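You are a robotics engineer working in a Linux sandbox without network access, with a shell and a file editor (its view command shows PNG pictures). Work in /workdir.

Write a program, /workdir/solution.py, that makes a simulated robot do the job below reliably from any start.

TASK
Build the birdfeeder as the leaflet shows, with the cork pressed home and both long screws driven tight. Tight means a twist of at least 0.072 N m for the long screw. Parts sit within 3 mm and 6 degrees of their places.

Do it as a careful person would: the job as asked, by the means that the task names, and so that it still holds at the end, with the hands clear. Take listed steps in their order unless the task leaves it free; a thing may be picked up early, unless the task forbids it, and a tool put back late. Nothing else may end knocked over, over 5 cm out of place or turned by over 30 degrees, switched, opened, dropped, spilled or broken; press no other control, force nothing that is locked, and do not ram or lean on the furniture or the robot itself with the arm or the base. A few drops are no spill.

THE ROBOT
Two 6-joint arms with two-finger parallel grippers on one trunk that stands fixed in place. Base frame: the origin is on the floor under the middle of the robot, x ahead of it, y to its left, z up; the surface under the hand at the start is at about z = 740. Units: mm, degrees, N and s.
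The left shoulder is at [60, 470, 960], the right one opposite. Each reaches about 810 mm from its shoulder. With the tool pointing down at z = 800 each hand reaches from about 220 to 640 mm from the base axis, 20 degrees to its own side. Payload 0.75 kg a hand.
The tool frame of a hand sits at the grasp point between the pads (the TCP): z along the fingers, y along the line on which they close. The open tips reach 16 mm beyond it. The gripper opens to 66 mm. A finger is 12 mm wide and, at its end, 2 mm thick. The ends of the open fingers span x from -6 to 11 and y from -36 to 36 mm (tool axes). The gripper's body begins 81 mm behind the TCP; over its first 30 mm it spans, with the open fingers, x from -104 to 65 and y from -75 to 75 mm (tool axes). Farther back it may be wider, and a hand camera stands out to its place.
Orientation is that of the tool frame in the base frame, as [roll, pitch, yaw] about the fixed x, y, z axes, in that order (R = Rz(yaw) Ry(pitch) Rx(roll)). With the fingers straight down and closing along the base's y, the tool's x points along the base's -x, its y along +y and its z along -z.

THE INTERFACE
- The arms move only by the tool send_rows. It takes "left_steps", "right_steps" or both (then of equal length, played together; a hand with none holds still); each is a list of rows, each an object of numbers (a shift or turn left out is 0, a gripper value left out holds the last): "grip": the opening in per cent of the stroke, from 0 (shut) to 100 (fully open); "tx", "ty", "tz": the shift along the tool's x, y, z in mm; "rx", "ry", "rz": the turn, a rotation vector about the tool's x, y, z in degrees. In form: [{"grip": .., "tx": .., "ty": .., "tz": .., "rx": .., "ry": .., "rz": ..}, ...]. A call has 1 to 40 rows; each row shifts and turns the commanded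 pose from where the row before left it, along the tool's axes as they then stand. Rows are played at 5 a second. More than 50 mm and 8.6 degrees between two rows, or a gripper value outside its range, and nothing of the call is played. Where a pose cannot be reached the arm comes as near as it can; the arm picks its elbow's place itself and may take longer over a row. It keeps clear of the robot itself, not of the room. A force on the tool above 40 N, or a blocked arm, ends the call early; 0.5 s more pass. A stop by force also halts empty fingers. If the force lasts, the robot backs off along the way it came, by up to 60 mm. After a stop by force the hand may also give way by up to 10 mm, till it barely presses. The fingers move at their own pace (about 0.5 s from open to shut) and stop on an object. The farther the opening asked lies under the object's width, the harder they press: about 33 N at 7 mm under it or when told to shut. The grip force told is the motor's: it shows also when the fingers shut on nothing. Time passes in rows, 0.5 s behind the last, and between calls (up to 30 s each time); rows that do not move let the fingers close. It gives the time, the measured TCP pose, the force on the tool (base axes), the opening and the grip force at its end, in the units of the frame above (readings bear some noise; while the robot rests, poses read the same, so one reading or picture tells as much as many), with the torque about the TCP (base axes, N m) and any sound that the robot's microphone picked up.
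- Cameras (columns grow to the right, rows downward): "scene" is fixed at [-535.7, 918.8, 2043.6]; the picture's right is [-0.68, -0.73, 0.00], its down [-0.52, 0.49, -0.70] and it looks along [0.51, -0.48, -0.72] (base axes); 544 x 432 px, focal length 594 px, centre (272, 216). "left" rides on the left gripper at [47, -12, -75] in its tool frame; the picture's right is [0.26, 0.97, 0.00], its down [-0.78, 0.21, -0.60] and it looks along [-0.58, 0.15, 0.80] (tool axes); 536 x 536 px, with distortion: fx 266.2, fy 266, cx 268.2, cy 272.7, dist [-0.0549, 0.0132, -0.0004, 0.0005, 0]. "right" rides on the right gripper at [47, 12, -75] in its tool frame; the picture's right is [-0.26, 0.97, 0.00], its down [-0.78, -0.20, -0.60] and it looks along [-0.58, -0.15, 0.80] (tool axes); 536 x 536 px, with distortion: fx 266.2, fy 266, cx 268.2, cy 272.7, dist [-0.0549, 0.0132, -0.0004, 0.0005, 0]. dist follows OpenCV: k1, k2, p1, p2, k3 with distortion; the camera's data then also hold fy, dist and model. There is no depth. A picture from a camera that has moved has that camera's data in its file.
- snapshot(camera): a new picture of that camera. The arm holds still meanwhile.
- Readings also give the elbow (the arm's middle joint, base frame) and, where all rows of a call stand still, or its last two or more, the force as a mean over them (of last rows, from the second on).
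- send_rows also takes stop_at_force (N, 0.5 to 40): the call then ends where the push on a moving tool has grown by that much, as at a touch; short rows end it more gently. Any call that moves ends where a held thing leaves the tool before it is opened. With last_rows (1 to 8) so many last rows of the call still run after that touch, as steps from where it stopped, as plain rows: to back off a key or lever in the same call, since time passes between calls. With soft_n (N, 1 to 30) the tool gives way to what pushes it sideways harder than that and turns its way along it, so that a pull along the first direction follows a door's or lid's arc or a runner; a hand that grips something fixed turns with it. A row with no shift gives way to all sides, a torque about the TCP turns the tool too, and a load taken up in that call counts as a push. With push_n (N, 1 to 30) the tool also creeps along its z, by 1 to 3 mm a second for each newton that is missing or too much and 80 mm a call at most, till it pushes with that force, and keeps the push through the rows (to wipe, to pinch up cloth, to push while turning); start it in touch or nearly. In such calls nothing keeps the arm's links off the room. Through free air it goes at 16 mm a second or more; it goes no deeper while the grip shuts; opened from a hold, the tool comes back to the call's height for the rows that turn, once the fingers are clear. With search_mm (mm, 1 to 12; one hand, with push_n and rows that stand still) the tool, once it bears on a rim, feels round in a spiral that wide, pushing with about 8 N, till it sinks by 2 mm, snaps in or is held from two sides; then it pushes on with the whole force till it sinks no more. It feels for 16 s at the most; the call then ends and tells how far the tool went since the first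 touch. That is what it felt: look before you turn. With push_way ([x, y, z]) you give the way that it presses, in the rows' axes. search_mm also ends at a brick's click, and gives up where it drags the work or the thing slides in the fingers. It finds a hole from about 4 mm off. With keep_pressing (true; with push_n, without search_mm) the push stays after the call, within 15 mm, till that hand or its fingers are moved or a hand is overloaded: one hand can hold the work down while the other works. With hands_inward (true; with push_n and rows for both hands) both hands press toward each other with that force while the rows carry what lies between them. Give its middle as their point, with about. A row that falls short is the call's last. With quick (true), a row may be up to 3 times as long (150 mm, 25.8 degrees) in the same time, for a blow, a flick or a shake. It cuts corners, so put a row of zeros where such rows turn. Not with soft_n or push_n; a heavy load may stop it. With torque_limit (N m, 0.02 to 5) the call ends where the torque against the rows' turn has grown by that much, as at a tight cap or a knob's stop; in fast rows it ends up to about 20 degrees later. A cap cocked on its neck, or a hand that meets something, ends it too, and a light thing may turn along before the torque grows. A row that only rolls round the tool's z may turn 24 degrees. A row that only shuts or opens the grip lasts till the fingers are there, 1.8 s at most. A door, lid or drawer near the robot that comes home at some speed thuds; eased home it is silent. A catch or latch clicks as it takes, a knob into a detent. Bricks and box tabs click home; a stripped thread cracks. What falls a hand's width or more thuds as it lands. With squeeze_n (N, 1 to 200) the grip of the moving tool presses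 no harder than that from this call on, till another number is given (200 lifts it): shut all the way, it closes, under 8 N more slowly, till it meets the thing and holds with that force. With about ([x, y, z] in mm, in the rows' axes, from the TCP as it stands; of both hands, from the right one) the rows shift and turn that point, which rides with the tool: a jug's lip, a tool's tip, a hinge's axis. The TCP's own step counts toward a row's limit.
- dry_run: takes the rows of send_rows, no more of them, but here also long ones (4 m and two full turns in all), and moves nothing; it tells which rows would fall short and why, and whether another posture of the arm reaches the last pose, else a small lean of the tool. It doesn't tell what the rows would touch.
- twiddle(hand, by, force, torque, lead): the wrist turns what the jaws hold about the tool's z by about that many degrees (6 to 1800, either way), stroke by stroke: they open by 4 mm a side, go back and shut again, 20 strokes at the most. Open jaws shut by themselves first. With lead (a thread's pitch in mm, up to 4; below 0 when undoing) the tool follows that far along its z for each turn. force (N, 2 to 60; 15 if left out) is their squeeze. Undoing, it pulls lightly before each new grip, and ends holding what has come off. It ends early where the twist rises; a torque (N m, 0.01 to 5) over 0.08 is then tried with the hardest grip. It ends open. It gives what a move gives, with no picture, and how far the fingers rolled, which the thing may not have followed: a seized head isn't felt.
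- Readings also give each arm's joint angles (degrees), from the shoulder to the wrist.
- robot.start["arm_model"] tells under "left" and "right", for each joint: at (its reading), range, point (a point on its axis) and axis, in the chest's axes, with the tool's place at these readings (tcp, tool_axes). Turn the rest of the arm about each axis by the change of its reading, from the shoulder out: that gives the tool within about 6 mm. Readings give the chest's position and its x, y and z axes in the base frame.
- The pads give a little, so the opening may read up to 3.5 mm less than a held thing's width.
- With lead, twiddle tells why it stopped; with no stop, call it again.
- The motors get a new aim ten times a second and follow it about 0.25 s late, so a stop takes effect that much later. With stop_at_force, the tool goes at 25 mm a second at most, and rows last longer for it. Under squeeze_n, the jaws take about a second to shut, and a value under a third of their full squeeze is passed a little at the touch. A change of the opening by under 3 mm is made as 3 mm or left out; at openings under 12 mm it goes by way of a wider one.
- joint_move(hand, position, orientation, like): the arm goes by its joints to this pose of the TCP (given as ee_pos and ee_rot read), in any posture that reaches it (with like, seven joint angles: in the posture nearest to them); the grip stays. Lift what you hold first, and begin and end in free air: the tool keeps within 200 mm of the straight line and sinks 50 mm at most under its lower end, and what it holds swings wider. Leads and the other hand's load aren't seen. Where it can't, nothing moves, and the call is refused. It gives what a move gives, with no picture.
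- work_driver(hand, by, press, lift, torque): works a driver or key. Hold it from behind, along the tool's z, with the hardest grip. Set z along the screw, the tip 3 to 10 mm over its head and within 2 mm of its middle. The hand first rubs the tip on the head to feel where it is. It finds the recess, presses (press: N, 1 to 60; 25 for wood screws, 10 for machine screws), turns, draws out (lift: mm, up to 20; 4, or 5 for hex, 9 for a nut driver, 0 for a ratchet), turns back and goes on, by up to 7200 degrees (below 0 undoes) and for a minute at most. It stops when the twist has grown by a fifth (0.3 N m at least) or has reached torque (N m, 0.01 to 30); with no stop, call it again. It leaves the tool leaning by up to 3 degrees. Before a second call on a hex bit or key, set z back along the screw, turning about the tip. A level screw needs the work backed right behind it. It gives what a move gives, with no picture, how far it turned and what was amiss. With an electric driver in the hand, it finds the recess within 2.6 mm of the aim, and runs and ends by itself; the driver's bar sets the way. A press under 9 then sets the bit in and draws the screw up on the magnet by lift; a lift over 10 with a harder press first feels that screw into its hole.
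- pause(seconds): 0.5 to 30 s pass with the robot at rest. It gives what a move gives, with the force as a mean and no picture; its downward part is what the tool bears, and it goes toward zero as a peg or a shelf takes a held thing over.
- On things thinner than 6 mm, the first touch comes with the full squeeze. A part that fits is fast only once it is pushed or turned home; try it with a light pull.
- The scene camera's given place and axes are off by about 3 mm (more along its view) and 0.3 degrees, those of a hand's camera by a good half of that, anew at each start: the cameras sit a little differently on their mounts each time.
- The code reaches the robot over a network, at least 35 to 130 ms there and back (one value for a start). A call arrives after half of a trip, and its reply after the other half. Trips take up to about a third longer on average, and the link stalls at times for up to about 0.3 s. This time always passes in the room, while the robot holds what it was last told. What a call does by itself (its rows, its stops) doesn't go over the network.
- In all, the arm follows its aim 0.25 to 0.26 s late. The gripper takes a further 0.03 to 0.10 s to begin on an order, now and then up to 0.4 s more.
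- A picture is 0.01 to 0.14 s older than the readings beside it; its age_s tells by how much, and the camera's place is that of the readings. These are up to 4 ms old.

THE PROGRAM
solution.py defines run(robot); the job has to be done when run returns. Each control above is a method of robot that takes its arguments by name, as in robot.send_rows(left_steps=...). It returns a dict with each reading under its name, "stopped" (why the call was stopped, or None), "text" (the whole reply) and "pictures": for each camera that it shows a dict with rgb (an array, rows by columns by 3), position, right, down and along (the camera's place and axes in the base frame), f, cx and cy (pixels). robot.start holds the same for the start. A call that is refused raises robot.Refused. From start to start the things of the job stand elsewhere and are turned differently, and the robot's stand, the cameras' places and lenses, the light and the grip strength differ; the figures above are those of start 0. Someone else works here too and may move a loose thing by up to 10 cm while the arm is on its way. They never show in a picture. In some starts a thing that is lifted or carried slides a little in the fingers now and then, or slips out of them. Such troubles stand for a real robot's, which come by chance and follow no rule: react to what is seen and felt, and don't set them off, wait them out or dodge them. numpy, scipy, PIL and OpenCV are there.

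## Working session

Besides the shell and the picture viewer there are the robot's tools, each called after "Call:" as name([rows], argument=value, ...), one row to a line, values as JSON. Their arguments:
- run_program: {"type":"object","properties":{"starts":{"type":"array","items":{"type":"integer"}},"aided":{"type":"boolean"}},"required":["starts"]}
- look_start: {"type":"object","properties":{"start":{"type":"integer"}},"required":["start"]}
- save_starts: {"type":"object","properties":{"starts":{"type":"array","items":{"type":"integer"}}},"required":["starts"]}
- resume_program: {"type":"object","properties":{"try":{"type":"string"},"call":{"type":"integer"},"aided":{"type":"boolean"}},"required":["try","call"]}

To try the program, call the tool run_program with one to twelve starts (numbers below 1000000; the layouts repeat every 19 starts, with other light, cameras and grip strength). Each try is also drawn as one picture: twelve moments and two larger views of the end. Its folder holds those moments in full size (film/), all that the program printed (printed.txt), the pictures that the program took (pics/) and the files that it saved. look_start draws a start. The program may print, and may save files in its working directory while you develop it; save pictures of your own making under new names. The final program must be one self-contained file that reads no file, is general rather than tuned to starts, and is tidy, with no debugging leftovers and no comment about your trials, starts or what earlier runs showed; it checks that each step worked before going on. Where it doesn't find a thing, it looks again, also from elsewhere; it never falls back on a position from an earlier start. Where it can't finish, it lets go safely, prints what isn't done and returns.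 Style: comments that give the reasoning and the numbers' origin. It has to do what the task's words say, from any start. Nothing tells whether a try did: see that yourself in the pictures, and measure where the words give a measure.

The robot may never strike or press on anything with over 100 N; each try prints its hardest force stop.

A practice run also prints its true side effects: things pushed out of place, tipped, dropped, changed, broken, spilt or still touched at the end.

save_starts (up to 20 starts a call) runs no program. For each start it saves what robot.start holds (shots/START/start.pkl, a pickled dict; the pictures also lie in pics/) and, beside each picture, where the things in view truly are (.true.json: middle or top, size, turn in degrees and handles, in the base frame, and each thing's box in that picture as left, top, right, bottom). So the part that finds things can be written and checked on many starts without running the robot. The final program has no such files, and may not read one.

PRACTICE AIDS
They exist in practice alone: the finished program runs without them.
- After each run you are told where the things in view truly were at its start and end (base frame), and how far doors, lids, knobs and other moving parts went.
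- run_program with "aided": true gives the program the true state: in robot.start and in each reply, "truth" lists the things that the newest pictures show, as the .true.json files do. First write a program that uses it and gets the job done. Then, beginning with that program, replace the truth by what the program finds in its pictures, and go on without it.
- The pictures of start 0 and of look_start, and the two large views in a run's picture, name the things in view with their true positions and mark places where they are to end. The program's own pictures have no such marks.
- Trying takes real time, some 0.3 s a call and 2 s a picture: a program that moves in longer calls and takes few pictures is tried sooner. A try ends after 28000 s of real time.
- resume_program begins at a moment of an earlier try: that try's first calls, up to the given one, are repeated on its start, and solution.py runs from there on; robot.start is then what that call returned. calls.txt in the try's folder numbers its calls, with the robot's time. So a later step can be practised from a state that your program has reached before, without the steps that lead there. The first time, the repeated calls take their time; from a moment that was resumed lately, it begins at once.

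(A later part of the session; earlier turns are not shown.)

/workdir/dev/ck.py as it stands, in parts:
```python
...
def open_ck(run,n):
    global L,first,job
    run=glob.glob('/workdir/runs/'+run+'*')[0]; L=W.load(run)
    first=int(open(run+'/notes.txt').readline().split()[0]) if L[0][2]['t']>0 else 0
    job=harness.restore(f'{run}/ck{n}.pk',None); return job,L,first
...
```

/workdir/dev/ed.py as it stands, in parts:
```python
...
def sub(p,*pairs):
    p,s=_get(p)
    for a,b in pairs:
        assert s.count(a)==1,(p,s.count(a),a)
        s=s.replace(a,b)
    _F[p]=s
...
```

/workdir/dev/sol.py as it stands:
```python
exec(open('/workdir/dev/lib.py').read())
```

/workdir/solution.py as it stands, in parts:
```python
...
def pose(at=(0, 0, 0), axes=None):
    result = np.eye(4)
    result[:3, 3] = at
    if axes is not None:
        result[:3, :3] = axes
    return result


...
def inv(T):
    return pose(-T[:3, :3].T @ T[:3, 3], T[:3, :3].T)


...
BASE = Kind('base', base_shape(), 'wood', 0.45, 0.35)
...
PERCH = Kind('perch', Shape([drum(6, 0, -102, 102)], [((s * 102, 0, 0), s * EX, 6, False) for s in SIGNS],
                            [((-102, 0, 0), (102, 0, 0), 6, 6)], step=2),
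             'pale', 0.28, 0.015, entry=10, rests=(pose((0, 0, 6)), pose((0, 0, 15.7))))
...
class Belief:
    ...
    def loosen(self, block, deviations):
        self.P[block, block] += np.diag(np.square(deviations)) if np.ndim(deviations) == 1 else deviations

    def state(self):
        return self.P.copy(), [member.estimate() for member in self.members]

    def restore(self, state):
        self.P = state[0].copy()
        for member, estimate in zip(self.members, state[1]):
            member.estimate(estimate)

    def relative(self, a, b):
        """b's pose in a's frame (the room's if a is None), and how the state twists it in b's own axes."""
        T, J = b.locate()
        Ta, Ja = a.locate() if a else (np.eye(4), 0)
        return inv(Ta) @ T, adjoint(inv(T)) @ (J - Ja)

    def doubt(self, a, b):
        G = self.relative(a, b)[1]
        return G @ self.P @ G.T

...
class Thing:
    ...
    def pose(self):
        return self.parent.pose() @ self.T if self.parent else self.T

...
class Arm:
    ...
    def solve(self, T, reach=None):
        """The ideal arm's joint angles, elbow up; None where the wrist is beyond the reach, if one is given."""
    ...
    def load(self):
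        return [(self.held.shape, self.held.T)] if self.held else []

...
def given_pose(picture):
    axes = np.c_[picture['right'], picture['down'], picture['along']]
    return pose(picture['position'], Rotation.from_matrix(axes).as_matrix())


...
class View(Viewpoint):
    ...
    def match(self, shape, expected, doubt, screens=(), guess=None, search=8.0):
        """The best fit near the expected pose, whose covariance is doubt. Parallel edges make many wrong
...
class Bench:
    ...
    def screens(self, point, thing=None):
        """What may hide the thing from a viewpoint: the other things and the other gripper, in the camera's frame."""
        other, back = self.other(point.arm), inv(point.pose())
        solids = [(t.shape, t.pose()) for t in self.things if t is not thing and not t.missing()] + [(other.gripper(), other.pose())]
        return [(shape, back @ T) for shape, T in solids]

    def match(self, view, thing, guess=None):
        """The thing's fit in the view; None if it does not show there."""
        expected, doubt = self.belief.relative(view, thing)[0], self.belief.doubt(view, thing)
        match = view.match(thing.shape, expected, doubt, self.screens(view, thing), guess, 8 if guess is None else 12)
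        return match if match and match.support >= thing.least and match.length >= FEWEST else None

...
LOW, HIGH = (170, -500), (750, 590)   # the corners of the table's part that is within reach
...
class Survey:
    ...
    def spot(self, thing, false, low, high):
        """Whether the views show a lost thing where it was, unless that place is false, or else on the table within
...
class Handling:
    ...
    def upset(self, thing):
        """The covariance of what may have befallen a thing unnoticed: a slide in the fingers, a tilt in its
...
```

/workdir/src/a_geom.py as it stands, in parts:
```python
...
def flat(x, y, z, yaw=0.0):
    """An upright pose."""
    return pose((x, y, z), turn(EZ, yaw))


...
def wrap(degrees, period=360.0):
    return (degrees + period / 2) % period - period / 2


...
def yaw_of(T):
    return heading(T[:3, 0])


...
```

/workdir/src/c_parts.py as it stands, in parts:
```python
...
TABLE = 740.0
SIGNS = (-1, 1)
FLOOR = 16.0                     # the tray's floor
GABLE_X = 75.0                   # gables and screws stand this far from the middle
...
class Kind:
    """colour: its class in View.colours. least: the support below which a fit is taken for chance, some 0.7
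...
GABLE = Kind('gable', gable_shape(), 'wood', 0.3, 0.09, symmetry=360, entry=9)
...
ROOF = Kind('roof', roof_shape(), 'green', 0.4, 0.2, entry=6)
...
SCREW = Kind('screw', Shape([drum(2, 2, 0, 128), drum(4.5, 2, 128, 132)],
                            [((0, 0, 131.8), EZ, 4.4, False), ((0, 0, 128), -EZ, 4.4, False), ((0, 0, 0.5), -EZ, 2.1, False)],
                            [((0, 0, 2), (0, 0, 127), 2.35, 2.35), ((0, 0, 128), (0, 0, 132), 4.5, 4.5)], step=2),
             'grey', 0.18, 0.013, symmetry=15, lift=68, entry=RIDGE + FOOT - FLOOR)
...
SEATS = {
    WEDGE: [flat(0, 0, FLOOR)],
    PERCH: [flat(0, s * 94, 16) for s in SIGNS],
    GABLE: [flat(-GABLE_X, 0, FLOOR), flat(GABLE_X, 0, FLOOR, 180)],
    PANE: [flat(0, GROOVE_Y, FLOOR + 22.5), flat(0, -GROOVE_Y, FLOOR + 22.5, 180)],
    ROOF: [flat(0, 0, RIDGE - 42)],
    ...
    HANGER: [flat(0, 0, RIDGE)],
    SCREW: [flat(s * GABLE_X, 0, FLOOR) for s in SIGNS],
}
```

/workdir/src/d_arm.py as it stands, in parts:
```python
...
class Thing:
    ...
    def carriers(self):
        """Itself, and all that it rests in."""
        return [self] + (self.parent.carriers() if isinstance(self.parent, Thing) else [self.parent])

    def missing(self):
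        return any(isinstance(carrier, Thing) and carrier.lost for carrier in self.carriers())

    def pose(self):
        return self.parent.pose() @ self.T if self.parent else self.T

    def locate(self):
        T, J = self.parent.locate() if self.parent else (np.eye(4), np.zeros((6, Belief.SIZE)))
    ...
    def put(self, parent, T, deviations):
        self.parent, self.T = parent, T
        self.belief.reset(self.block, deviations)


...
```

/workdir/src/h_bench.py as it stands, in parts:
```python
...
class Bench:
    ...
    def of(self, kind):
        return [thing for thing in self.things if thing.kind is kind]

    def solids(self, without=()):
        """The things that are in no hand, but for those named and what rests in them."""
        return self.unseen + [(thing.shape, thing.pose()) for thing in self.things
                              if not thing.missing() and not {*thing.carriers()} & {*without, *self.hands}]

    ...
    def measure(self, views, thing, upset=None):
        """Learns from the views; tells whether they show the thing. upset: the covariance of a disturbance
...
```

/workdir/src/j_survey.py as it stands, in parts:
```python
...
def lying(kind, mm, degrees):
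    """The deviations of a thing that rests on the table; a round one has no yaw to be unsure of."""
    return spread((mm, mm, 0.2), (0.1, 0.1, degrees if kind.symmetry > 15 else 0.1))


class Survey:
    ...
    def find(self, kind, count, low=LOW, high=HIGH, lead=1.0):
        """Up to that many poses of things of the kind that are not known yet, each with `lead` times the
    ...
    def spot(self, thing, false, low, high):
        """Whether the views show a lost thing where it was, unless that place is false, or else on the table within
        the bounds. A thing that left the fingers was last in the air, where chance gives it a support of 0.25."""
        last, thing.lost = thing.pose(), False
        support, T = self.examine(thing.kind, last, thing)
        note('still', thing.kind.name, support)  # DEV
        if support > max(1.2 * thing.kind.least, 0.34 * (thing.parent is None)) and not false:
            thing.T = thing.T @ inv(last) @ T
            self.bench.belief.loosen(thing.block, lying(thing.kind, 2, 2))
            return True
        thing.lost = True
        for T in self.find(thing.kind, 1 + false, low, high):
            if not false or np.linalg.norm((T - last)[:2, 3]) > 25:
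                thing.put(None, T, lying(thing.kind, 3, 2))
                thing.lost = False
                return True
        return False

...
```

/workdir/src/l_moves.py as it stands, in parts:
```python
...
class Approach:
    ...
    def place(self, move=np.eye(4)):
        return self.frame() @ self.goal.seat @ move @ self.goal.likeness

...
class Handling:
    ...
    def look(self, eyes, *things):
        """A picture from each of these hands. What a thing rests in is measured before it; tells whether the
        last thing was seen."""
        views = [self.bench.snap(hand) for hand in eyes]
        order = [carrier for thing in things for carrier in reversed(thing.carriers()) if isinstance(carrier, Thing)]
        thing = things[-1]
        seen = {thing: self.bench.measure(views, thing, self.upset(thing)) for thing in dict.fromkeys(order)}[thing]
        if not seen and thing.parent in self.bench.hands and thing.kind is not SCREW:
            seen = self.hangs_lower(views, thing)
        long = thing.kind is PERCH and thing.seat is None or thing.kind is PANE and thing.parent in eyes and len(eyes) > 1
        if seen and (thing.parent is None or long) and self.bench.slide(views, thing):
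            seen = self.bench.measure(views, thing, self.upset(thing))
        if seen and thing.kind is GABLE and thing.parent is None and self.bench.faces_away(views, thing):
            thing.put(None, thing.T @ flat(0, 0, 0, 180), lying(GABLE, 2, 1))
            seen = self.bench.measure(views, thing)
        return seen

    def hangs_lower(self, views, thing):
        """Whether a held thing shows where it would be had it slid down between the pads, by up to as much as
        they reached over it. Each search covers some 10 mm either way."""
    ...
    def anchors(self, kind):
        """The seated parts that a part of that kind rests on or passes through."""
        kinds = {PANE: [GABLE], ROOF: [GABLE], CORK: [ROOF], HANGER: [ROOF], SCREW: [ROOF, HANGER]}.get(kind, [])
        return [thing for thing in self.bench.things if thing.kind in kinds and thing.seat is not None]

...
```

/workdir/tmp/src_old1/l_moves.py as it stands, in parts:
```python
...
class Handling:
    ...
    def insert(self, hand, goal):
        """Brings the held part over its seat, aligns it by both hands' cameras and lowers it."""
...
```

```bash
cd /workdir; cat src/i_find.py; sed -n 1,238p src/e_view.py
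```

```text
# ----------------------------------------------------------------------------
# Finding things. Edges and colours of several views are laid on level planes over the table: at a
# thing's own height the views agree. Its pattern is then slid and turned over these planes.
# ----------------------------------------------------------------------------
CELL, STOREY = 3.0, 4.0   # mm between the cells, and between the planes


@functools.lru_cache(None)
def pattern(kind, rest):
    """In a resting pose: points of the level edges seen from above with their tangents, points inside the
    thing, and points around it."""
    shape, T, random = kind.shape, kind.rests[rest], np.random.default_rng(0)
    eye = apply(inv(T), (0, 0, 5000))
    rows = shape.edges(eye)
    rows = rows[~shape.hides(eye, rows[:, :3] + unit(eye) + 0.2 * (rows[:, 6:9] + rows[:, 9:12]))]
    points, tangents = apply(T, rows[:, :3]), rows[:, 3:6] @ T[:3, :3].T
    level = random.permutation(np.flatnonzero(np.abs(tangents[:, 2]) < 0.5))[:110]
    cloud = shape.middle + (shape.half + 12) * random.uniform(-1, 1, (40000, 3))
    placed = apply(T, cloud)
    placed[:, 2] = np.rint(placed[:, 2] / (2 * STOREY)) * 2 * STOREY
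    depth = np.where(placed[:, 2] > 0, shape.distance(apply(inv(T), placed)), np.inf)
    return points[level], tangents[level], placed[depth < -1.2][:30], placed[(depth > 7) & (depth < 12)][:30]


class Chart:
    """The evidence of some views for things whose middle lies between the corners low and high. What the
    known solids cover counts as unseen, so that nothing is found twice."""

    def __init__(self, views, low, high, known=(), reach=125.0, blur=2.0):
        self.views, self.blur, self.rim = views, blur, int(reach / CELL)
        self.low = np.array(low, float)
        self.size = 4 * ((np.array(high) - self.low) // (4 * CELL)).astype(int) + 4
        self.corner, self.extent = self.low - self.rim * CELL, self.size + 2 * self.rim
        self.cameras, self.free, self.memory, rows = [view.pose() for view in views], [], {}, []
        for view, T in zip(views, self.cameras):
            blocked = view.blocked.copy()
            for shape, at in known:
                for prism in shape.prisms:
                    points = apply(inv(T) @ at, prism.corners)
                    if points[:, 2].max() > 10:
                        view.cover(blocked, points)
            self.free.append(1 - blocked)
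            pixel, ray, onward, clear = view.edgels
            ray, onward = ray @ T[:3, :3].T, onward @ T[:3, :3].T
            use = (ray[:, 2] < -0.25) & (blocked[pixel] == 0)
            run = ray[use, :2] / -ray[use, 2:]
            step = onward[use, :2] / -onward[use, 2:] - run
            angle, length = 2 * np.arctan2(step[:, 1], step[:, 0]), np.linalg.norm(step, axis=1) * clear[use]
            rows.append(np.float32(np.c_[np.tile(T[:3, 3], (len(run), 1)), run, length * np.cos(angle), length * np.sin(angle)]))
        self.edgels = np.vstack(rows)

    @staticmethod
    def trust(drop, run):
        """The weight of a sight that runs so far sideways for each millimetre that it drops."""
        return (drop > 20) * np.minimum(330 / np.maximum(drop, 20), 1.2) ** 2 / (1 + (run ** 2).sum(1)) ** 1.5

    def lay_out(self, images, z):
        """The weighted sum of an image for each view over a plane. Every fourth cell is projected."""
        if ('sights', z) not in self.memory:
            coarse = -(-self.extent // 4)
            grid = self.corner + CELL * (4 * np.stack(np.indices(coarse), -1).reshape(-1, 2) + 1.5)
            self.memory['sights', z] = sights = []
            for view, T in zip(self.views, self.cameras):
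                drop, points = T[2, 3] - TABLE - z, apply(inv(T), np.c_[grid, np.full(len(grid), TABLE + z)])
                weight = self.trust(drop, (grid - T[:2, 3]) / max(drop, 20)) * (points[:, 2] > 10)
                sights.append([part.astype(np.float32).reshape(*coarse, -1) for part in (view.lens.project(points), weight)])
        total = 0
        for image, free, sight in zip(images, self.free, self.memory['sights', z]):
            pixels, weight = (cv2.resize(part, None, fx=4, fy=4) for part in sight)
            total = total + weight * cv2.remap(np.float32(image * free), pixels, None, cv2.INTER_LINEAR)
        return total[:self.extent[0], :self.extent[1]]

    def plane(self, name, z):
        """'seen': the sum of the views' weights. 'edges': two planes, for the cosine and the sine of twice
        an edge's heading, in which clutter cancels. Any other name: the share of that colour."""
        if (name, z) in self.memory:
            return self.memory[name, z]
        if name == 'seen':
            plane = self.lay_out([1] * len(self.views), z) + 0.12
        elif name == 'edges':
            eye, run, drop = self.edgels[:, :2], self.edgels[:, 3:5], self.edgels[:, 2] - TABLE - z
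            cell = np.rint((eye + run * drop[:, None] - self.corner) / CELL).astype(int)
            inside = ((cell >= 0) & (cell < self.extent)).all(1)
            weight = (self.trust(drop, run) * drop)[inside] * 2.5 * self.blur / CELL ** 2
            sums = [np.bincount(cell[inside] @ (self.extent[1], 1), weight * part, self.extent.prod())
                    for part in self.edgels[inside, 5:].T]
            plane = np.array([cv2.GaussianBlur(part.reshape(self.extent), (0, 0), self.blur / CELL) for part in sums])
            plane /= self.plane('seen', 2 * STOREY * round(z / (2 * STOREY)))
            plane = (plane / np.sqrt(0.3 + (plane ** 2).sum(0))).astype(np.float32)
        else:
            plane = self.lay_out([view.colours[name] for view in self.views], z) / 255 / self.plane('seen', z)
        self.memory[name, z] = plane
        return plane

    def scores(self, kind, rest, yaw):
        def add(total, plane, point, share):
            i, j = np.clip(np.rint(point[:2] / CELL).astype(int), -self.rim, self.rim) + self.rim
            cv2.scaleAdd(plane[i:i + self.size[0], j:j + self.size[1]], share, total, total)

        points, tangents, inside, around = (p @ turn(EZ, yaw).T for p in pattern(kind, rest))
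        edge, colour = np.zeros((2, *self.size), np.float32)
        for point, tangent in zip(points, tangents):
            angle = 2 * math.atan2(tangent[1], tangent[0])
            for plane, share in zip(self.plane('edges', STOREY * round(point[2] / STOREY)), (math.cos(angle), math.sin(angle))):
                add(edge, plane, point, share / len(points))
        for cloud, share in ((inside, 1), (around, -0.5)):
            for point in cloud:
                add(colour, self.plane(kind.colour, point[2]), point, share / len(cloud))
        return np.maximum(edge, 0) * np.maximum(colour, 0)

    def places(self, kind, count, yaws=(0, 180)):
        """The likeliest poses, best first, with their scores. The yaw goes in steps of 5 mm at the thing's ends."""
        yaws = np.arange(yaws[0], min(yaws[0] + kind.symmetry, yaws[1]), min(15, 300 / kind.shape.half[:2].max()))
        tries = list(itertools.product(range(len(kind.rests)), yaws))
        best, which = np.zeros(self.size, np.float32), np.zeros(self.size, int)
        for k, (rest, yaw) in enumerate(tries):
            score = self.scores(kind, rest, yaw)
            which[score > best] = k
            best = np.maximum(best, score)
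        peaks = np.argwhere((best == cv2.dilate(best, np.ones((9, 9)))) & (best > 0.005))
        found = []
        for peak in peaks[np.argsort(-best[tuple(peaks.T)])][:count]:
            rest, yaw = tries[which[tuple(peak)]]
            found.append((flat(*self.low + CELL * peak, TABLE, yaw) @ kind.rests[rest], best[tuple(peak)]))
        return found


# ----------------------------------------------------------------------------
# Pictures: a thing's pose is measured by laying its shape's edges on the picture's edges.
# ----------------------------------------------------------------------------
def given_pose(picture):
    axes = np.c_[picture['right'], picture['down'], picture['along']]
    return pose(picture['position'], Rotation.from_matrix(axes).as_matrix())


class Lens:
    def __init__(self, picture):
        self.size = np.asarray(picture['rgb']).shape[1::-1]
        self.focal = np.array([picture['f'], picture.get('fy', picture['f'])], float)
        self.centre = np.array([picture['cx'], picture['cy']], float)
        self.dist = np.array(picture.get('dist', np.zeros(5)), float)

    def project(self, points):
        z = np.maximum(points[:, 2], 1.0)
        x, y = np.clip(points[:, 0] / z, -2, 2), np.clip(points[:, 1] / z, -2, 2)
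        k1, k2, p1, p2, k3 = self.dist
        r2 = x * x + y * y
        gain = 1 + r2 * (k1 + r2 * (k2 + r2 * k3))
        return np.stack([x * gain + 2 * p1 * x * y + p2 * (r2 + 2 * x * x),
                         y * gain + 2 * p2 * x * y + p1 * (r2 + 2 * y * y)], 1) * self.focal + self.centre

    def rays(self, pixels):
        matrix = np.array([[self.focal[0], 0, self.centre[0]], [0, self.focal[1], self.centre[1]], [0, 0, 1]])
        return np.c_[cv2.undistortPoints(np.asarray(pixels, float)[:, None], matrix, self.dist)[:, 0], np.ones(len(pixels))]


class Edges:
    """Samples of a shape's edges as a camera sees them from the pose T."""

    def __init__(self, lens, rows, T, step):
        self.rows = rows
        points = apply(T, rows[:, :3])
        self.pixel = lens.project(points)
        flow = np.stack([lens.project(points + 0.01 * T[:3, k]) - self.pixel for k in range(3)], 1) * 100
        along = np.einsum('nk,nkp->np', rows[:, 3:6], flow)
        self.normal = unit(along) @ np.array([[0., 1], [-1, 0]])
        across = np.einsum('nkp,np->nk', flow, self.normal)
        # Pixels across the edge for each unit of a twist in the shape's axes.
        self.J = np.c_[across, np.cross(rows[:, :3], across)]
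        # Samples closer than 4 pixels share their noise.
        self.share = np.minimum(np.linalg.norm(along, axis=1) * step / 4, 1.5)
        self.zoom = np.linalg.norm(across, axis=1)

    def weights(self, trust):
        """A sample scatters by 0.6 pixels; a whole line is off by 0.15 pixels and 0.08 mm besides, and a
        round thing's outline, which its shading blurs, by twice that."""
        weight = trust * self.share / 0.6 ** 2
        line = np.unique(self.rows[:, 12], return_inverse=True)[1]
        bias = np.hypot(0.15, 0.08 * self.zoom) * (1 + (self.rows[:, 12] < 0))
        return weight / (1 + np.bincount(line, weight)[line] * bias ** 2)


class Viewpoint:
    """A hand's camera at the joint angles q, with the picture's area that its own fingers cover."""

    def __init__(self, arm, q, width):
        self.arm, self.lens, self.q = arm, arm.lens, q
        self.blocked = np.ones(self.lens.size[::-1], np.uint8)
        self.blocked[4:-4, 4:-4] = 0
        for points in arm.fingers(width):
            # Grown by 1.2 mm for the camera's uncertain place on the hand.
            grown = np.vstack([points + s * 1.2 * axis for s in SIGNS for axis in (EX, EY, EZ)])
            self.cover(self.blocked, apply(inv(arm.camera_on_hand()), grown))

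    def cover(self, mask, points):
        """Marks the outline of a convex body, given by points in the camera's frame, with a rim of 2 pixels."""
        outline = cv2.convexHull((points[:, :2] / np.maximum(points[:, 2:], 3)).astype(np.float32))[:, 0]
        outline = np.linspace(outline, np.roll(outline, -1, 0), 5, endpoint=False, axis=1).reshape(-1, 2)
        outline = np.rint(self.lens.project(np.c_[outline, np.ones(len(outline))] * 10)).astype(np.int32)
        cv2.fillPoly(mask, [outline], 1)
        cv2.polylines(mask, [outline], True, 1, 5)

    def pose(self):
        return self.arm.pose(self.q) @ self.arm.camera_on_hand()

    def locate(self):
        T, J = self.arm.locate(self.q)
        T = T @ self.arm.camera_on_hand()
        J[:, self.arm.block.start + 18:self.arm.block.start + 24] += adjoint(T)
        return T, J

    def shows(self, points):
        """Which points, in the camera's frame, fall on the free part of the picture."""
        u, v = np.clip(np.rint(self.lens.project(points)).astype(int), 0, np.array(self.lens.size) - 1).T
        return (points[:, 2] > 10) & (self.blocked[v, u] == 0)

    def visible(self, shape, T, screens=(), stride=1):
        """The edge samples in sight; screens are other shapes with their poses in the camera's frame."""
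        eye = inv(T)[:3, 3]
        rows = shape.edges(eye)[::stride]
        rows = rows[self.shows(apply(T, rows[:, :3]))]
        lifted = rows[:, :3] + 0.4 * unit(eye - rows[:, :3]) + 0.2 * (rows[:, 6:9] + rows[:, 9:12])
        for other, To, margin in [(shape, T, -0.15)] + [(other, To, 0.3) for other, To in screens]:
            if len(rows):
                back = inv(To)
                keep = ~other.hides(back[:3, 3], apply(back @ T, lifted), margin)
                rows, lifted = rows[keep], lifted[keep]
        return rows


class Match:
    """A fitted pose in the camera's frame. weight and pull: the normal equations of the edges alone.
    support: the share of the expected edges that the picture shows there. length: those, in pixels."""

    def __init__(self, T, weight, pull, support, length):
        self.T, self.weight, self.pull, self.support, self.length = T, weight, pull, support, length


class View(Viewpoint):
    def __init__(self, arm, picture, q, width):
        super().__init__(arm, q, width)
        self.image = cv2.GaussianBlur(np.asarray(picture['rgb'], np.float32), (0, 0), 0.6)
        # Most of a picture is plain, so its median slope is the camera's grain.
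        slope = np.linalg.norm(self.image[::4, 2::4] - self.image[::4, :-2:4][:, :self.image[:, 2::4].shape[1]], axis=2) / 2
        self.grain = float(np.median(slope[self.blocked[::4, 2::4] == 0]))

    def colours(self):
        """How well each pixel fits each colour class, from 0 to 255. The log ratios of red to green and of
        green to blue do not depend on the light; the grey of table and wall gives the camera's cast."""
        log = np.log(self.image + 6)
        u, v = log[..., 0] - log[..., 1], log[..., 1] - log[..., 2]
        grey = (np.abs(u - 0.04) < 0.15) & (np.abs(v - 0.09) < 0.15) & (self.image[..., 1] > 50) & (self.blocked == 0)
        u, v = (u - np.median(u[grey]), v - np.median(v[grey])) if grey.sum() > 2000 else (u - 0.04, v - 0.09)

        def ramp(value, none, full):
            return np.clip((value - none) / (full - none), 0, 1)

        fits = {'wood': ramp(u, 0.22, 0.34) * ramp(v - u, -0.3, -0.1) * ramp(v - u, 0.35, 0.22),
                'pale': ramp(v, 0.08, 0.2) * ramp(u, 0, 0.08) * ramp(u, 0.4, 0.3) * ramp(v - u, 0.4, 0.25),
                'green': ramp(u, -0.06, -0.16) * ramp(v, 0, 0.1), 'red': ramp(u - v, 0.3, 0.6),
                'grey': ramp(np.hypot(u, v), 0.26, 0.12)}
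        return {name: np.uint8(255 * fit) for name, fit in fits.items()}

    def edgels(self):
        """The picture's edge pixels: the row and column of each, its ray, that of the next along its edge, and its clearness."""
        gx, gy = (cv2.Sobel(self.image, cv2.CV_32F, dx, 1 - dx, scale=1 / 8) for dx in (1, 0))
        xx, xy, yy = (gx * gx).sum(2), (gx * gy).sum(2), (gy * gy).sum(2)
        slope, across = np.sqrt(xx + yy), np.arctan2(2 * xy, xx - yy) / 2
        v, u = np.nonzero((slope > 1.5 + 1.5 * self.grain) & (self.blocked == 0))
        cos, sin, here = np.cos(across[v, u]), np.sin(across[v, u]), slope[v, u]
        du, dv = np.rint(cos).astype(int), np.rint(sin).astype(int)
        crest = (here > slope[v - dv, u - du]) & (here >= slope[v + dv, u + du])
        strength = here[crest] - 1 - 1.2 * self.grain
        return ((v[crest], u[crest]), self.lens.rays(np.c_[u, v][crest]), self.lens.rays(np.c_[u - sin, v + cos][crest]),
                strength / (strength + 6))

    def slopes(self, edges, reach):
        """The colour's slope across each sample, from -reach to reach pixels in half pixels."""
        steps = np.arange(-reach - 0.5, reach + 0.6, 0.5)
        along = edges.normal @ np.array([[0., 1], [-1, 0]])
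        profile = 0
        for side in (-1.2, 0, 1.2):
            at = ((edges.pixel + side * along)[:, None] + steps[:, None] * edges.normal[:, None]).astype(np.float32)
            profile = profile + cv2.remap(self.image, at, None, cv2.INTER_CUBIC, borderMode=cv2.BORDER_REPLICATE) / 3
        return np.linalg.norm(profile[:, 2:] - profile[:, :-2], axis=2)

    def peaks(self, edges, reach):
        """The places of the slope's peaks across each sample, and how clearly each is an edge (0 to 1)."""
        slope = self.slopes(edges, reach + 0.5)
        before, here, after = slope[:, :-2], slope[:, 1:-1], slope[:, 2:]
        strength = np.where((here > before) & (here >= after), np.maximum(here - 1 - 1.2 * self.grain, 0), 0)
        offset = 0.25 * (before - after) / np.minimum(before - 2 * here + after, -1e-6)
        return np.arange(-reach, reach + 0.1, 0.5) + np.clip(offset, -0.25, 0.25), strength / (strength + 6)

    def nearest(self, edges, tolerance):
        offset, clear = self.peaks(edges, int(2 * tolerance + 1))
        trust = clear / (1 + (offset / tolerance) ** 2) ** 2
        best = np.arange(len(trust)), trust.argmax(1)
        return offset[best], trust[best]

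    def evidence(self, kind, T, rows, stride=1):
        """In pixels of edge: samples that show count for the pose, those that do not against it."""
        if not len(rows):
            return 0.0
        edges = Edges(self.lens, rows, T, stride * kind.shape.step)
        return 4 * (self.nearest(edges, 1.5)[1] - 0.7 * kind.least * self.arm.clarity) @ edges.share

    def refine(self, shape, T, rows, expected, prior, tolerances):
        """Gauss-Newton steps; the prior holds what the edges leave free."""
        for tolerance in tolerances:
            edges = Edges(self.lens, rows, T, shape.step)
            offset, trust = self.nearest(edges, tolerance)
            weight = edges.weights(trust) * min(1, 0.8 / tolerance) ** 2
            H, pull = edges.J.T @ (weight[:, None] * edges.J), edges.J.T @ (weight * offset)
            step = np.linalg.solve(H + prior, pull - prior @ to_twist(inv(expected) @ T))
            T = T @ from_twist(step)
        shown = trust @ edges.share
        return Match(T, H, pull - H @ step, shown / max(edges.share.sum(), 1e-6) / self.arm.clarity, 4 * shown)

    def match(self, shape, expected, doubt, screens=(), guess=None, search=8.0):
        """The best fit near the expected pose, whose covariance is doubt. Parallel edges make many wrong
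        fits, so poses are drawn at random around the best so far, up to some `search` pixels, till that
        brings nothing better: once where the doubt spans two pixels, four times where it spans eight."""
        T = expected if guess is None else guess
        prior = np.linalg.inv(doubt + np.diag(spread(0.05, 0.02) ** 2))
        random = np.random.default_rng(0)
        best, idle, patience = -np.inf, 0, 1
        while idle < patience:
            rows = self.visible(shape, T, screens)
            if len(rows) < 8:
                return None
            few = rows[::1 + len(rows) // 250]
            edges = Edges(self.lens, few, T, shape.step * len(rows) / len(few))
            moves = edges.J.T @ edges.J / len(few)
            scatter = np.linalg.inv(prior / 4 + moves / search ** 2)
            wide = math.sqrt(np.trace(moves @ scatter))
            starts = [T] + (self.draw(edges, T, scatter, moves, wide, random) if wide > 1.5 else [])
            fits = [self.refine(shape, start, few, expected, prior, (2, 1.3, 0.8)) for start in starts]
            errors = [to_twist(inv(expected) @ fit.T) for fit in fits]
            # One standard deviation against the prior counts as much as a pixel and a half of edge.
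            merit = [fit.length * len(rows) / len(few) - 1.5 * e @ prior @ e for fit, e in zip(fits, errors)]
            idle = 0 if max(merit) > best + 0.03 * abs(max(merit)) + 1 else idle + 1
            best, T, patience = max(best, *merit), fits[int(np.argmax(merit))].T, min(int(wide / 4), 4)
        rows = self.visible(shape, T, screens)
        return self.refine(shape, T, rows, expected, prior, (1, 0.7, 0.7)) if len(rows) >= 8 else None

    def draw(self, edges, T, scatter, moves, wide, random):
        """Up to four distinct poses that lay the samples on edges, each draw narrower than the one before."""
        reach = int(2 * wide + 3)
        clear = self.peaks(edges, reach)[1].astype(np.float32)
        twists = random.standard_normal((2000, 6)) @ np.linalg.cholesky(scatter).T * random.uniform(0.2, 1, (2000, 1))
        for blur, count in ((max(wide / 8, 1), 16), (max(wide / 16, 0.8), 10), (0.7, 4)):
            table = cv2.GaussianBlur(cv2.dilate(clear, np.ones((1, 1 + 2 * int(2 * blur)))), (0, 1), 2 * blur)
            place = np.clip(np.rint(2 * (twists @ edges.J.T + reach)).astype(int), 0, table.shape[1] - 1)
            twists, best = twists[np.argsort(-(table[np.arange(len(table)), place] @ edges.share))], []
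            while len(best) < count and len(twists):
                best.append(twists[0])
                twists = twists[(((twists - best[-1]) @ moves) * (twists - best[-1])).sum(1) > (1.5 * blur) ** 2]
            narrow = np.linalg.cholesky(np.linalg.inv(np.linalg.inv(scatter) + moves / blur ** 2))
            twists = np.repeat(best, 100, 0) + random.standard_normal((100 * len(best), 6)) @ narrow.T * 0.7
        return [T @ from_twist(twist) for twist in best]
```

```bash
cd /workdir; cat dev/harness.py dev/ck.py dev/endv.py tmp/stub.py; cat runs/072_start243/printed.txt; ls runs/072_start243; sed -n 470,495p runs/072_start243/calls.txt | cut -c1-200; nproc
```

```text
"dev only: runs the job with logging and checkpoints; tmp/resume.txt names a checkpoint to go on from"
import sys, os, pickle, time, traceback, json
sys.path.insert(0,'/workdir/dev')
import sol, wrap as W
import numpy as np
def consts():
    C={}
    for n,v in vars(sol).items():
        if isinstance(v,sol.Kind): C[n]=v; C[n+'.shape']=v.shape
    return C
class Pk(pickle.Pickler):
    def __init__(s,f,robot): super().__init__(f); s.ids={id(v):n for n,v in consts().items()}; s.ids[id(robot)]='robot'
    def persistent_id(s,o): return s.ids.get(id(o))
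class Un(pickle.Unpickler):
    def __init__(s,f,robot): super().__init__(f); s.C=dict(consts(),robot=robot)
    def persistent_load(s,n): return s.C[n]
def save(job,what):
    r=job.bench.robot; sol.note('=====',what); views=job.survey.views; job.survey.views=[]
    shapes=[h.shapes for h in job.bench.hands]
    for h in job.bench.hands: h.shapes={}
    with open(f'ck{r.n}.pk','wb') as f: Pk(f,r).dump(job)
    for h,s in zip(job.bench.hands,shapes): h.shapes=s
    job.survey.views=views
    stop=cfg().get('stop'); ctypes.CDLL('libc.so.6').malloc_trim(0)
    if open('notes.txt').read().count('TROUBLE')>=cfg().get('troubles',99): raise Stop
    if stop and stop in what: raise Stop
class Stop(BaseException): pass
def cfg():
    try: return json.load(open('/workdir/tmp/cfg.json'))
    except Exception: return {}
def restore(path,robot):
    with open(path,'rb') as f: job=Un(f,robot).load()
    for h in job.bench.hands: h.__dict__.setdefault('played',0); h.__dict__.setdefault('clarity',1.0); h.__dict__.setdefault('shyness',4.5)
    job.survey.__dict__.setdefault('misses',[])
    for t in job.bench.things: t.__dict__.setdefault('least',min(t.kind.least,0.32))
    return job
import fcntl, ctypes
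_find=sol.Survey.find
def find(s,*a,**k):
    with open('/workdir/tmp/lock%d'%(os.getpid()%2),'w') as f:
        try: return _find(s,*a,**k)
        finally: ctypes.CDLL('libc.so.6').malloc_trim(0)
sol.Survey.find=find
def run(robot,main=None):
    robot=W.Log(robot); sol.CLOCK[0]=robot; sol.NOTEF[0]=open('notes.txt','w'); sol.CHECK[0]=save; sol.FITF[0]=open('fits.pk','wb'); t0=time.time(); c0=time.process_time()
    ck=cfg().get('resume')
    if ck and robot.start['t']>0:
        def when(c):
            n=c.split('ck')[-1][:-3]
            return next(float(l.split()[1]) for l in open('/workdir/runs/'+c.split('/')[0]+'/notes.txt') if l.split()[0]==n)
        ck=min(ck,key=lambda c:abs(when(c)-robot.start['t'])) if isinstance(ck,list) else ck; print('resumed',ck)
        job=restore('/workdir/runs/'+ck,robot); robot.n=int(ck.split('ck')[-1][:-3])
        if 'stage' in cfg(): job.stage=cfg()['stage']
        exec(cfg().get('patch',''),vars(sol),{'job':job})
    else: job=sol.Job(robot)
    try: (main or (lambda j: j.run() if hasattr(j,'run') else j.build()))(job)
    except Stop: print('stopped by cfg')
    except Exception: print(traceback.format_exc()[-900:])
    print('calls',robot.n,'sim %.0f real %.0f cpu %.0f'%(robot.last['t'],time.time()-t0,time.process_time()-c0),'MB',__import__('resource').getrusage(0).ru_maxrss//1024)
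"load a checkpoint offline: job, L, first = open_ck('019',438); view(n) gives the picture of call n as a View"
import sys; sys.path.insert(0,'/workdir/dev')
import sol, harness, wrap as W
from sol import *
def open_ck(run,n):
    global L,first,job
    run=glob.glob('/workdir/runs/'+run+'*')[0]; L=W.load(run)
    first=int(open(run+'/notes.txt').readline().split()[0]) if L[0][2]['t']>0 else 0
    job=harness.restore(f'{run}/ck{n}.pk',None); return job,L,first
def view(n):
    (nm,p),=W.unpack(L[n-first][2])['pictures'].items(); h=getattr(job.bench,nm)
    w=next(l[2][nm+'_grip_width'] for l in L[n-first::-1] if nm+'_grip_width' in l[2])
    return View(h,p,h.solve(given_pose(p)@inv(h.mount)),w)
def crop(v,things,centre,r=40,size=480,draw=True):
    c=v.lens.project(apply(inv(v.pose()),[centre]))[0]; sc=size/(2*r)
    M=np.array([[-sc,0,size/2+sc*c[0]],[0,-sc,size/2+sc*c[1]]])
    im=cv2.warpAffine(np.clip(v.image,0,255).astype(np.uint8)[:,:,::-1],M,(size,size),flags=cv2.INTER_CUBIC)
    for i,t in enumerate(things if draw else []):
        T=inv(v.pose())@t.pose(); rows=v.visible(t.shape,T,job.bench.screens(v,t)[:-1])
        for u,w in v.lens.project(apply(T,rows[:,:3]))@M[:,:2].T+M[:,2]:
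            cv2.circle(im,(int(round(u)),int(round(w))),2,[(0,255,255),(255,255,0),(0,0,255),(255,0,255)][i%4],-1)
    return im
"python dev/endv.py RUN: the second pane's last pictures and the last pictures of a built-file run"
import sys,glob,os
from PIL import Image, ImageDraw
run=glob.glob('/workdir/runs/'+sys.argv[1]+'*')[0]
pics=sorted(glob.glob(run+'/pics/*.png'))
sel=[p for p in pics if os.path.basename(p)[:3] in sys.argv[2].split(',')] if len(sys.argv)>2 else pics[-8:-4]
S=int(sys.argv[3]) if len(sys.argv)>3 else 500
im=Image.new('RGB',(S*min(3,len(sel)),S*((len(sel)+2)//3)))
for k,p in enumerate(sel):
    a=Image.open(p).convert('RGB').resize((S,S)); ImageDraw.Draw(a).text((5,5),os.path.basename(p),fill='yellow'); im.paste(a,(S*(k%3),S*(k//3)))
im.save('/workdir/tmp/a.png')
import sys
sys.path.insert(0,'/workdir/dev')
from harness import run
pushing the feeder: the base is lost
pushing the feeder: the base is lost
pushing the feeder: the base is lost
Stopped: gave up on pushing the feeder. Not done: driving the screws.
calls.txt
film
film.png
pics
printed.txt
solution.py
470 1096.0 s send_rows
471 1096.0 s snapshot
472 1096.1 s snapshot
473 1105.9 s send_rows
474 1108.2 s send_rows
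475 1108.3 s snapshot
476 1116.1 s send_rows
477 1117.0 s joint_move
478 1122.5 s send_rows
479 1122.6 s snapshot
480 1126.2 s send_rows
481 1126.3 s snapshot
482 1133.0 s send_rows
483 1133.0 s snapshot
484 1135.8 s send_rows
485 1135.9 s snapshot
486 1139.3 s send_rows
487 1139.6 s snapshot
488 1143.1 s send_rows
489 1143.2 s snapshot
490 1145.8 s send_rows
491 1145.8 s snapshot
492 1149.2 s send_rows
493 1149.3 s snapshot
494 1152.5 s send_rows
495 1152.6 s snapshot
2
```

```bash
cd /workdir; cmp solution.py bak/solution_071.py && echo same; diff -r src bak/src_071 && echo srcsame; cat dev/fake.py | head -60; ls runs/072_start243/pics | tail -50 | tr '\n' ' '
```

```text
same
srcsame
"offline robot: ideal kinematics, blank pictures"
import pickle, numpy as np
class Fake:
    class Refused(Exception): pass
    def __init__(s,G,layout):
        s.G=G; s.start=pickle.load(open(f'/workdir/shots/{layout}/start.pkl','rb')); s.start['truth']=pickle.load(open('/workdir/tmp/lay.pkl','rb'))[layout]
        R=G['Rotation']; s.T={n:G['pose'](s.start[n+'_ee_pos'],R.from_euler('xyz',s.start[n+'_ee_rot'],degrees=True).as_matrix()) for n in('left','right')}
        s.w={n:66. for n in s.T}; s.t=0; s.n=0
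        s.mount={n:G['inv'](s.T[n])@G['given_pose'](s.start['pictures'][n]) for n in s.T}
    def reply(s):
        R=s.G['Rotation']; r={'t':s.t,'stopped':None,'text':''}; s.n+=1
        for n,T in s.T.items():
            r[n+'_ee_pos']=T[:3,3].tolist(); r[n+'_ee_rot']=R.from_matrix(T[:3,:3]).as_euler('xyz',degrees=True).tolist(); r[n+'_grip_width']=s.w[n]; r[n+'_force']=[0,0,0]
        return r
    def joint_move(s,hand,position,orientation,like):
        s.T[hand]=s.G['pose'](position,s.G['Rotation'].from_euler('xyz',orientation,degrees=True).as_matrix()); s.t+=1; return s.reply()
    def send_rows(s,left_steps=None,right_steps=None,**k):
        for n,rows in(('left',left_steps),('right',right_steps)):
            for r in rows or []:
                s.T[n]=s.T[n]@s.G['from_twist']([r.get(k,0) for k in('tx','ty','tz')]+[r.get(k,0)*np.pi/180 for k in('rx','ry','rz')])
                if 'grip' in r: s.w[n]=r['grip']*.66
        s.t+=.5+.2*len(left_steps or right_steps); return s.reply()
    def work_driver(s,**k): s.t+=10; return s.reply()
    def snapshot(s,camera):
        C=s.T[camera]@s.mount[camera]; s.n+=1
        return {'pictures':{camera:dict(s.start['pictures'][camera],position=C[:3,3],right=C[:3,0],down=C[:3,1],along=C[:3,2])}}
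628_right.json 628_right.png 630_left.json 630_left.png 632_left.json 632_left.png 634_left.json 634_left.png 636_left.json 636_left.png 638_left.json 638_left.png 640_left.json 640_left.png 642_left.json 642_left.png 645_left.json 645_left.png 647_left.json 647_left.png 649_right.json 649_right.png 651_left.json 651_left.png 653_left.json 653_left.png 655_left.json 655_left.png 657_left.json 657_left.png 660_left.json 660_left.png 662_left.json 662_left.png 664_left.json 664_left.png 666_left.json 666_left.png 669_left.json 669_left.png 671_left.json 671_left.png 673_left.json 673_left.png 675_left.json 675_left.png 677_right.json 677_right.png 679_right.json 679_right.png 
```

```bash
cd /workdir; cat > tmp/e.py <<'E'
exec(open('dev/ed.py').read())
sub('d_arm',('''        return any(isinstance(carrier, Thing) and carrier.lost for carrier in self.carriers())
''','''        return any(isinstance(carrier, Thing) and carrier.lost for carrier in self.carriers())

    def fallen(self):
        """Lost, and last known to be in the air: nothing rests higher than a perch in its rack, at 16 mm."""
        return self.lost and self.parent is None and self.T[2, 3] > TABLE + 20
'''))
sub('h_bench',('''        """The things that are in no hand, but for those named and what rests in them."""
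''','''        """The things that are in no hand, but for those named and what rests in them. One that did not show
        in a picture may well still be in its place."""
'''),('''if not thing.missing() and not {*thing.carriers()}''','''if not thing.fallen() and not {*thing.carriers()}'''))
sub('c_parts',('''    SCREW: [flat(s * GABLE_X, 0, FLOOR) for s in SIGNS],
}
''','''    SCREW: [flat(s * GABLE_X, 0, FLOOR) for s in SIGNS],
}
# From above, a feeder with its roof on shows little else.
ROOFED = Kind('feeder', ROOF.shape, 'green', 0.3, rests=SEATS[ROOF])
'''))
sub('j_survey',('''        for T in self.find(thing.kind, 1 + false, low, high):
            if not false or np.linalg.norm((T - last)[:2, 3]) > 25:
                thing.put(None, T, lying(thing.kind, 3, 2))
''','''        roofed = any(roof.parent is thing for roof in self.bench.of(ROOF))
        for T in self.find(ROOFED if roofed else thing.kind, 1 + false, low, high):
            if thing is self.base:
                # It looks the same turned round, but the parts in it go with it.
                T = flat(*T[:2, 3], TABLE, yaw_of(last) + wrap(yaw_of(T) - yaw_of(last), 180))
            if not false or np.linalg.norm((T - last)[:2, 3]) > 25:
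                thing.put(None, T, lying(thing.kind, 3, 2))
'''))
sub('l_moves',('''            thing.put(None, thing.T @ flat(0, 0, 0, 180), lying(GABLE, 2, 1))
            seen = self.bench.measure(views, thing)
''','''            thing.put(None, thing.T @ flat(0, 0, 0, 180), lying(GABLE, 2, 1))
            seen = self.bench.measure(views, thing)
        if not seen and thing is self.base:
            # Its large parts hide and shade it, but they show as well where it is.
            seen = any(self.bench.measure(views, part) for part in self.anchors(SCREW)[:1] + self.anchors(ROOF))
'''))
E
cat dev/ed.py; grep -n "def wrap" -A3 src/a_geom.py; cat dev/sol.py | head -30
```

```text
"edits are kept in memory and written at exit only if all of them applied"
import atexit, sys
_F={}
def _get(p):
    p='/workdir/src/'+p+('' if p.endswith('.py') else '.py')
    if p not in _F: _F[p]=open(p).read()
    return p,_F[p]
def sub(p,*pairs):
    p,s=_get(p)
    for a,b in pairs:
        assert s.count(a)==1,(p,s.count(a),a)
        s=s.replace(a,b)
    _F[p]=s
def between(p,a,b,new):
    p,s=_get(p); i=s.index(a); j=s.index(b,i) if b else len(s); _F[p]=s[:i]+new+s[j:]
def _write():
    if not hasattr(sys,'last_value'):
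        for p,s in _F.items(): open(p,'w').write(s)
atexit.register(_write)
86:def wrap(degrees, period=360.0):
87-    return (degrees + period / 2) % period - period / 2
88-
89-
exec(open('/workdir/dev/lib.py').read())
```

```bash
cd /workdir; python - <<'E'
s=open('tmp/e.py').read()
s=s.replace("""seen = any(self.bench.measure(views, part) for part in self.anchors(SCREW)[:1] + self.anchors(ROOF))""","""seen = any(self.bench.measure(views, part) for part in self.bench.of(GABLE) + self.bench.of(ROOF) if part.seat is not None)""")
open('tmp/e.py','w').write(s)
E
python tmp/e.py && python -c "
import sys; sys.path.insert(0,'dev'); import sol; print(sol.ROOFED.rests[0][2,3])" && cp tmp/stub.py solution.py && echo '{"troubles":5,"stop":"driving a screw"}' > tmp/cfg.json
```

```text
92.19999999999999
```

Call:
run_program(starts=[243])

```text
start 243: the program ran to its end; ended at 1241 s after 521 calls; force stops 0; side effects: none; picture: runs/073_start243/film.png
truly, at the start (base frame, mm): feeder base middle [537.0, 51.0, 754.0], turned -4.0 degrees; seed wedge middle [289.0, 132.0, 756.0], turned -87.0 degrees; feeder gable middle [651.0, 432.0, 790.0], turned -80.0 degrees; clear pane middle [510.0, 315.0, 782.0], turned -90.0 degrees; feeder perch middle [275.0, 340.0, 746.0], turned -89.0 degrees; feeder gable middle [509.0, 474.0, 790.0], turned -100.0 degrees; clear pane middle [570.0, 315.0, 782.0], turned -90.0 degrees; feeder perch middle [445.0, 295.0, 746.0], turned -94.0 degrees; green feeder roof middle [365.0, -224.0, 761.0], turned -92.0 degrees; feeder hanger middle [512.0, -234.0, 771.0], turned 85.0 degrees; filler cork middle [363.0, -7.0, 752.0], turned -125.0 degrees; long screw middle [580.0, -110.0, 812.0], turned -90.0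 degrees; long screw middle [580.0, -160.0, 812.0], turned -90.0 degrees; electric cross screwdriver middle [579.0, -283.0, 899.0], turned -90.0 degrees; way bar (green end pushed in: it drives in; red: o middle [574.0, -283.0, 848.0], slid to 5.0 (shut -5.0, open 5.0); electric cross screwdriver shaft middle [580.0, -283.0, 795.0], turned to 0.0 degrees (shut 0.0, open 360.0)
truly, at the end (base frame, mm): feeder base middle [336.0, -149.0, 754.0], turned -89.0 degrees; feeder gable middle [335.0, -74.0, 806.0], turned -89.0 degrees; feeder perch middle [241.0, -150.0, 756.0], turned -89.0 degrees; feeder perch middle [430.0, -147.0, 756.0], turned -89.0 degrees; green feeder roof middle [337.0, -148.0, 853.0], turned -89.0 degrees; feeder hanger middle [336.0, -149.0, 905.0], turned -89.0 degrees; filler cork middle [337.0, -148.0, 874.0], turned -123.0 degrees; long screw middle [335.0, -74.0, 820.0], turned -31.0 degrees; long screw middle [337.0, -224.0, 820.0], turned 6.0 degrees; electric cross screwdriver middle [579.0, -283.0, 899.0], turned -90.0 degrees; way bar (green end pushed in: it drives in; red: o middle [574.0, -283.0, 848.0], slid to 5.0 (shut -5.0, open 5.0); cross screwdriver middle [580.0, -366.0, 841.0], turned -90.0 degrees; electric cross screwdriver shaft middle [580.0, -283.0, 795.0], turned to 0.0 degrees (shut 0.0, open 360.0)
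truly, parts that move: way bar (green end pushed in: it drives in; red: o slides from -5 (shut) to 5 (open) mm: 5 at the start, 5 to 5 on the way, 5 at the end; electric cross screwdriver shaft turns from 0 (shut) to 360 (open) degrees: 0 at the start, 0 to 0 on the way, 0 at the end
stopped by cfg
calls 521 sim 1240 real 1246 cpu 118 MB 387
```

```bash
cd /workdir; grep -n "pushing the feeder" -A22 runs/073_start243/notes.txt | cut -c1-170 | head -60; grep -c TROUBLE runs/073_start243/notes.txt; ls runs/073_start243 | tr '\n' ' '
```

```text
558:506 1189 ===== pushing the feeder
559-506 1189 touch left 0.69 [ -54.1  -0. -171.7]
560-509 1201   see l base  487 [-0.19 -0.81 0.06 -0.02 0.01 0.03]
561-509 1201   slide base 169 17 [0. 6. 0. 0. 0. 0.]
562-512 1206   see l base  350 [-0.26 -0.52 0.25 0.  0.02 0.03]
563-512 1206   slide base 81 6 [-0. -6. -0. 0. 0. 0.]
564-512 1206   settle [ 1.42 -0.71 -0.65]
565-513 1209   settle [-0.11 0.25 -0.45]
566-517 1230   see l base  451 [-4.35 -0.86 -0.17 -0.01 0.02 0.48]
567-517 1230   slide base 166 13 [-0. -6. -0. 0. 0. 0.]
568-517 1230 pushed [ 334.2 -152.1 739.8] 90.79
569-517 1230 watch left 1 [7.9]
570-517 1230 watch right 37 [0.9 1.01 1.01]
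571-519 1235   see r base  391 [ 0.03 -0.05 0.21 0.04 0.01 -0.11]
572-519 1235   see r hanger MOVED 197 > 343 [-2.68 -0.18 0.21 0.03 -0.11 -0.57]
573-519 1235   see r roof  578 [ 0.4  0.18 -0.1 -0.04 0.19 -0.02]
574-519 1235   see r screw  26 [-0.02 0.01 0.08 -0.11 -0.22 0. ]
575-519 1235 head [ 0.01 0.  -0.79 -0.07 -0.17 -0. ] [0.3 0.3 0.52 0.2 0.19 0.14]
576-519 1235 watch left 19 [1.05 1.08 1.12]
577-519 1235 watch right 8 [1.06 1.26 1.37]
578-521 1240   see l base  363 [ 0.15 0.13 0.11 0.03 -0.02 0.01]
579-521 1240   see l hanger  368 [ 0.07 -0.38 0.01 -0.1  0.12 0.18]
580-521 1240   see l roof  571 [ 0.  0.1 -0.  -0.02 -0.  0.01]
0
calls.txt ck104.pk ck131.pk ck162.pk ck190.pk ck221.pk ck251.pk ck284.pk ck319.pk ck34.pk ck344.pk ck356.pk ck394.pk ck471.pk ck506.pk ck521.pk ck70.pk ck88.pk film film.png fits.pk log.pk notes.txt pics printed.txt solution.py 
```

```bash
cd /workdir; cp bak/solution_071.py solution.py; ls runs/072_start243/pics | grep png | sed -n '/^52[0-9]/,/^56/p' | tr '\n' ' '; cat > tmp/t243.py <<'E'
import sys; sys.path.insert(0,'/workdir/dev')
from ck import *
import ck, json
from PIL import Image
job,L,first=open_ck('073',506)
sol.NOTEF[0]=sys.stdout
class C: n=0; last={'t':0}
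sol.CLOCK[0]=C
R='/workdir/runs/072_start243/pics/'
def old(n,w=66):
    f=glob.glob(R+'%03d_*.json'%n)[0]; p=json.load(open(f)); p['rgb']=np.array(Image.open(f[:-4]+'png').convert('RGB'))
    h=getattr(job.bench,f[:-5].split('_')[-1])
    return View(h,p,h.solve(given_pose(p)@inv(h.mount)),w)
b=job.base; B=job.bench
print('base',b.T[:3,3],yaw_of(b.T),[h.clarity for h in B.hands])
job.belief.loosen(b.block,lying(BASE,8,3))
v=old(528); print(B.measure([v],b,job.upset(b)), b.T[:3,3],yaw_of(b.T))
for w in (66,45,25):
  v=old(530,w)
  for t in [b]+B.of(GABLE)+B.of(ROOF)+B.of(PERCH):
    m=v.match(t.shape,job.belief.relative(v,t)[0],job.belief.doubt(v,t),B.screens(v,t))
    print(w,t.kind.name,m and (round(m.support,2),int(m.length)))
# search
S=job.survey
ns=sorted(int(os.path.basename(f)[:3]) for f in glob.glob(R+'*.png')); ns=[n for n in ns if n>530][:14]; print(ns)
for k in (4,8):
    st=job.belief.state()
    S.views=[old(n) for n in ns[:k]]; b.lost=True; last=b.pose()[:2,3]
    print(k,S.spot(b,False,np.maximum(last-170,LOW),np.minimum(last+170,HIGH)),b.T[:3,3],yaw_of(b.T))
    job.belief.restore(st)
E
time python tmp/t243.py 2>&1 | tail -50
```

```text
520_right.png 524_left.png 528_left.png 530_left.png 532_left.png 534_left.png 536_left.png 538_left.png 540_left.png 542_left.png 544_left.png 546_left.png 549_left.png 551_left.png 554_left.png 556_left.png 558_left.png 560_left.png base [332.06  57.77 739.9 ] 90.33297557908234 [np.float64(0.9615954053575616), np.float64(0.9699759614370546)]
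  0    0   see l base  433 [ -5.02 -10.43  0.16 -0.02 -0.02 -1.48]
True [342.5   52.81 739.99] 88.85172166364426
66 base (np.float64(0.3), 283)
66 gable None
66 gable (np.float64(0.4), 96)
66 roof (np.float64(0.26), 129)
66 perch (np.float64(0.46), 14)
66 perch (np.float64(0.06), 0)
45 base (np.float64(0.34), 279)
45 gable None
45 gable (np.float64(0.15), 16)
45 roof (np.float64(0.23), 77)
45 perch (np.float64(0.37), 19)
45 perch None
25 base (np.float64(0.34), 269)
25 gable None
25 gable (np.float64(0.0), 0)
25 roof (np.float64(0.2), 43)
25 perch (np.float64(0.3), 19)
25 perch (np.float64(0.04), 1)
[532, 534, 536, 538, 540, 542, 544, 546, 549, 551, 554, 556, 558, 560]
  0    0 still base 0.05
  0    0 find feeder 0.14448974 0.52 [280.2 -73.3 832.2] 83.02
4 True [280.23 -73.27 740.  ] 83.0172690204815
  0    0 still base 0.04
  0    0 find feeder 0.15602887 0.48 [280.2 -73.2 832.2] 82.99
8 True [280.2 -73.2 740. ] 82.99317484187947
real	0m4.372s
user	0m3.986s
sys	0m0.189s
```

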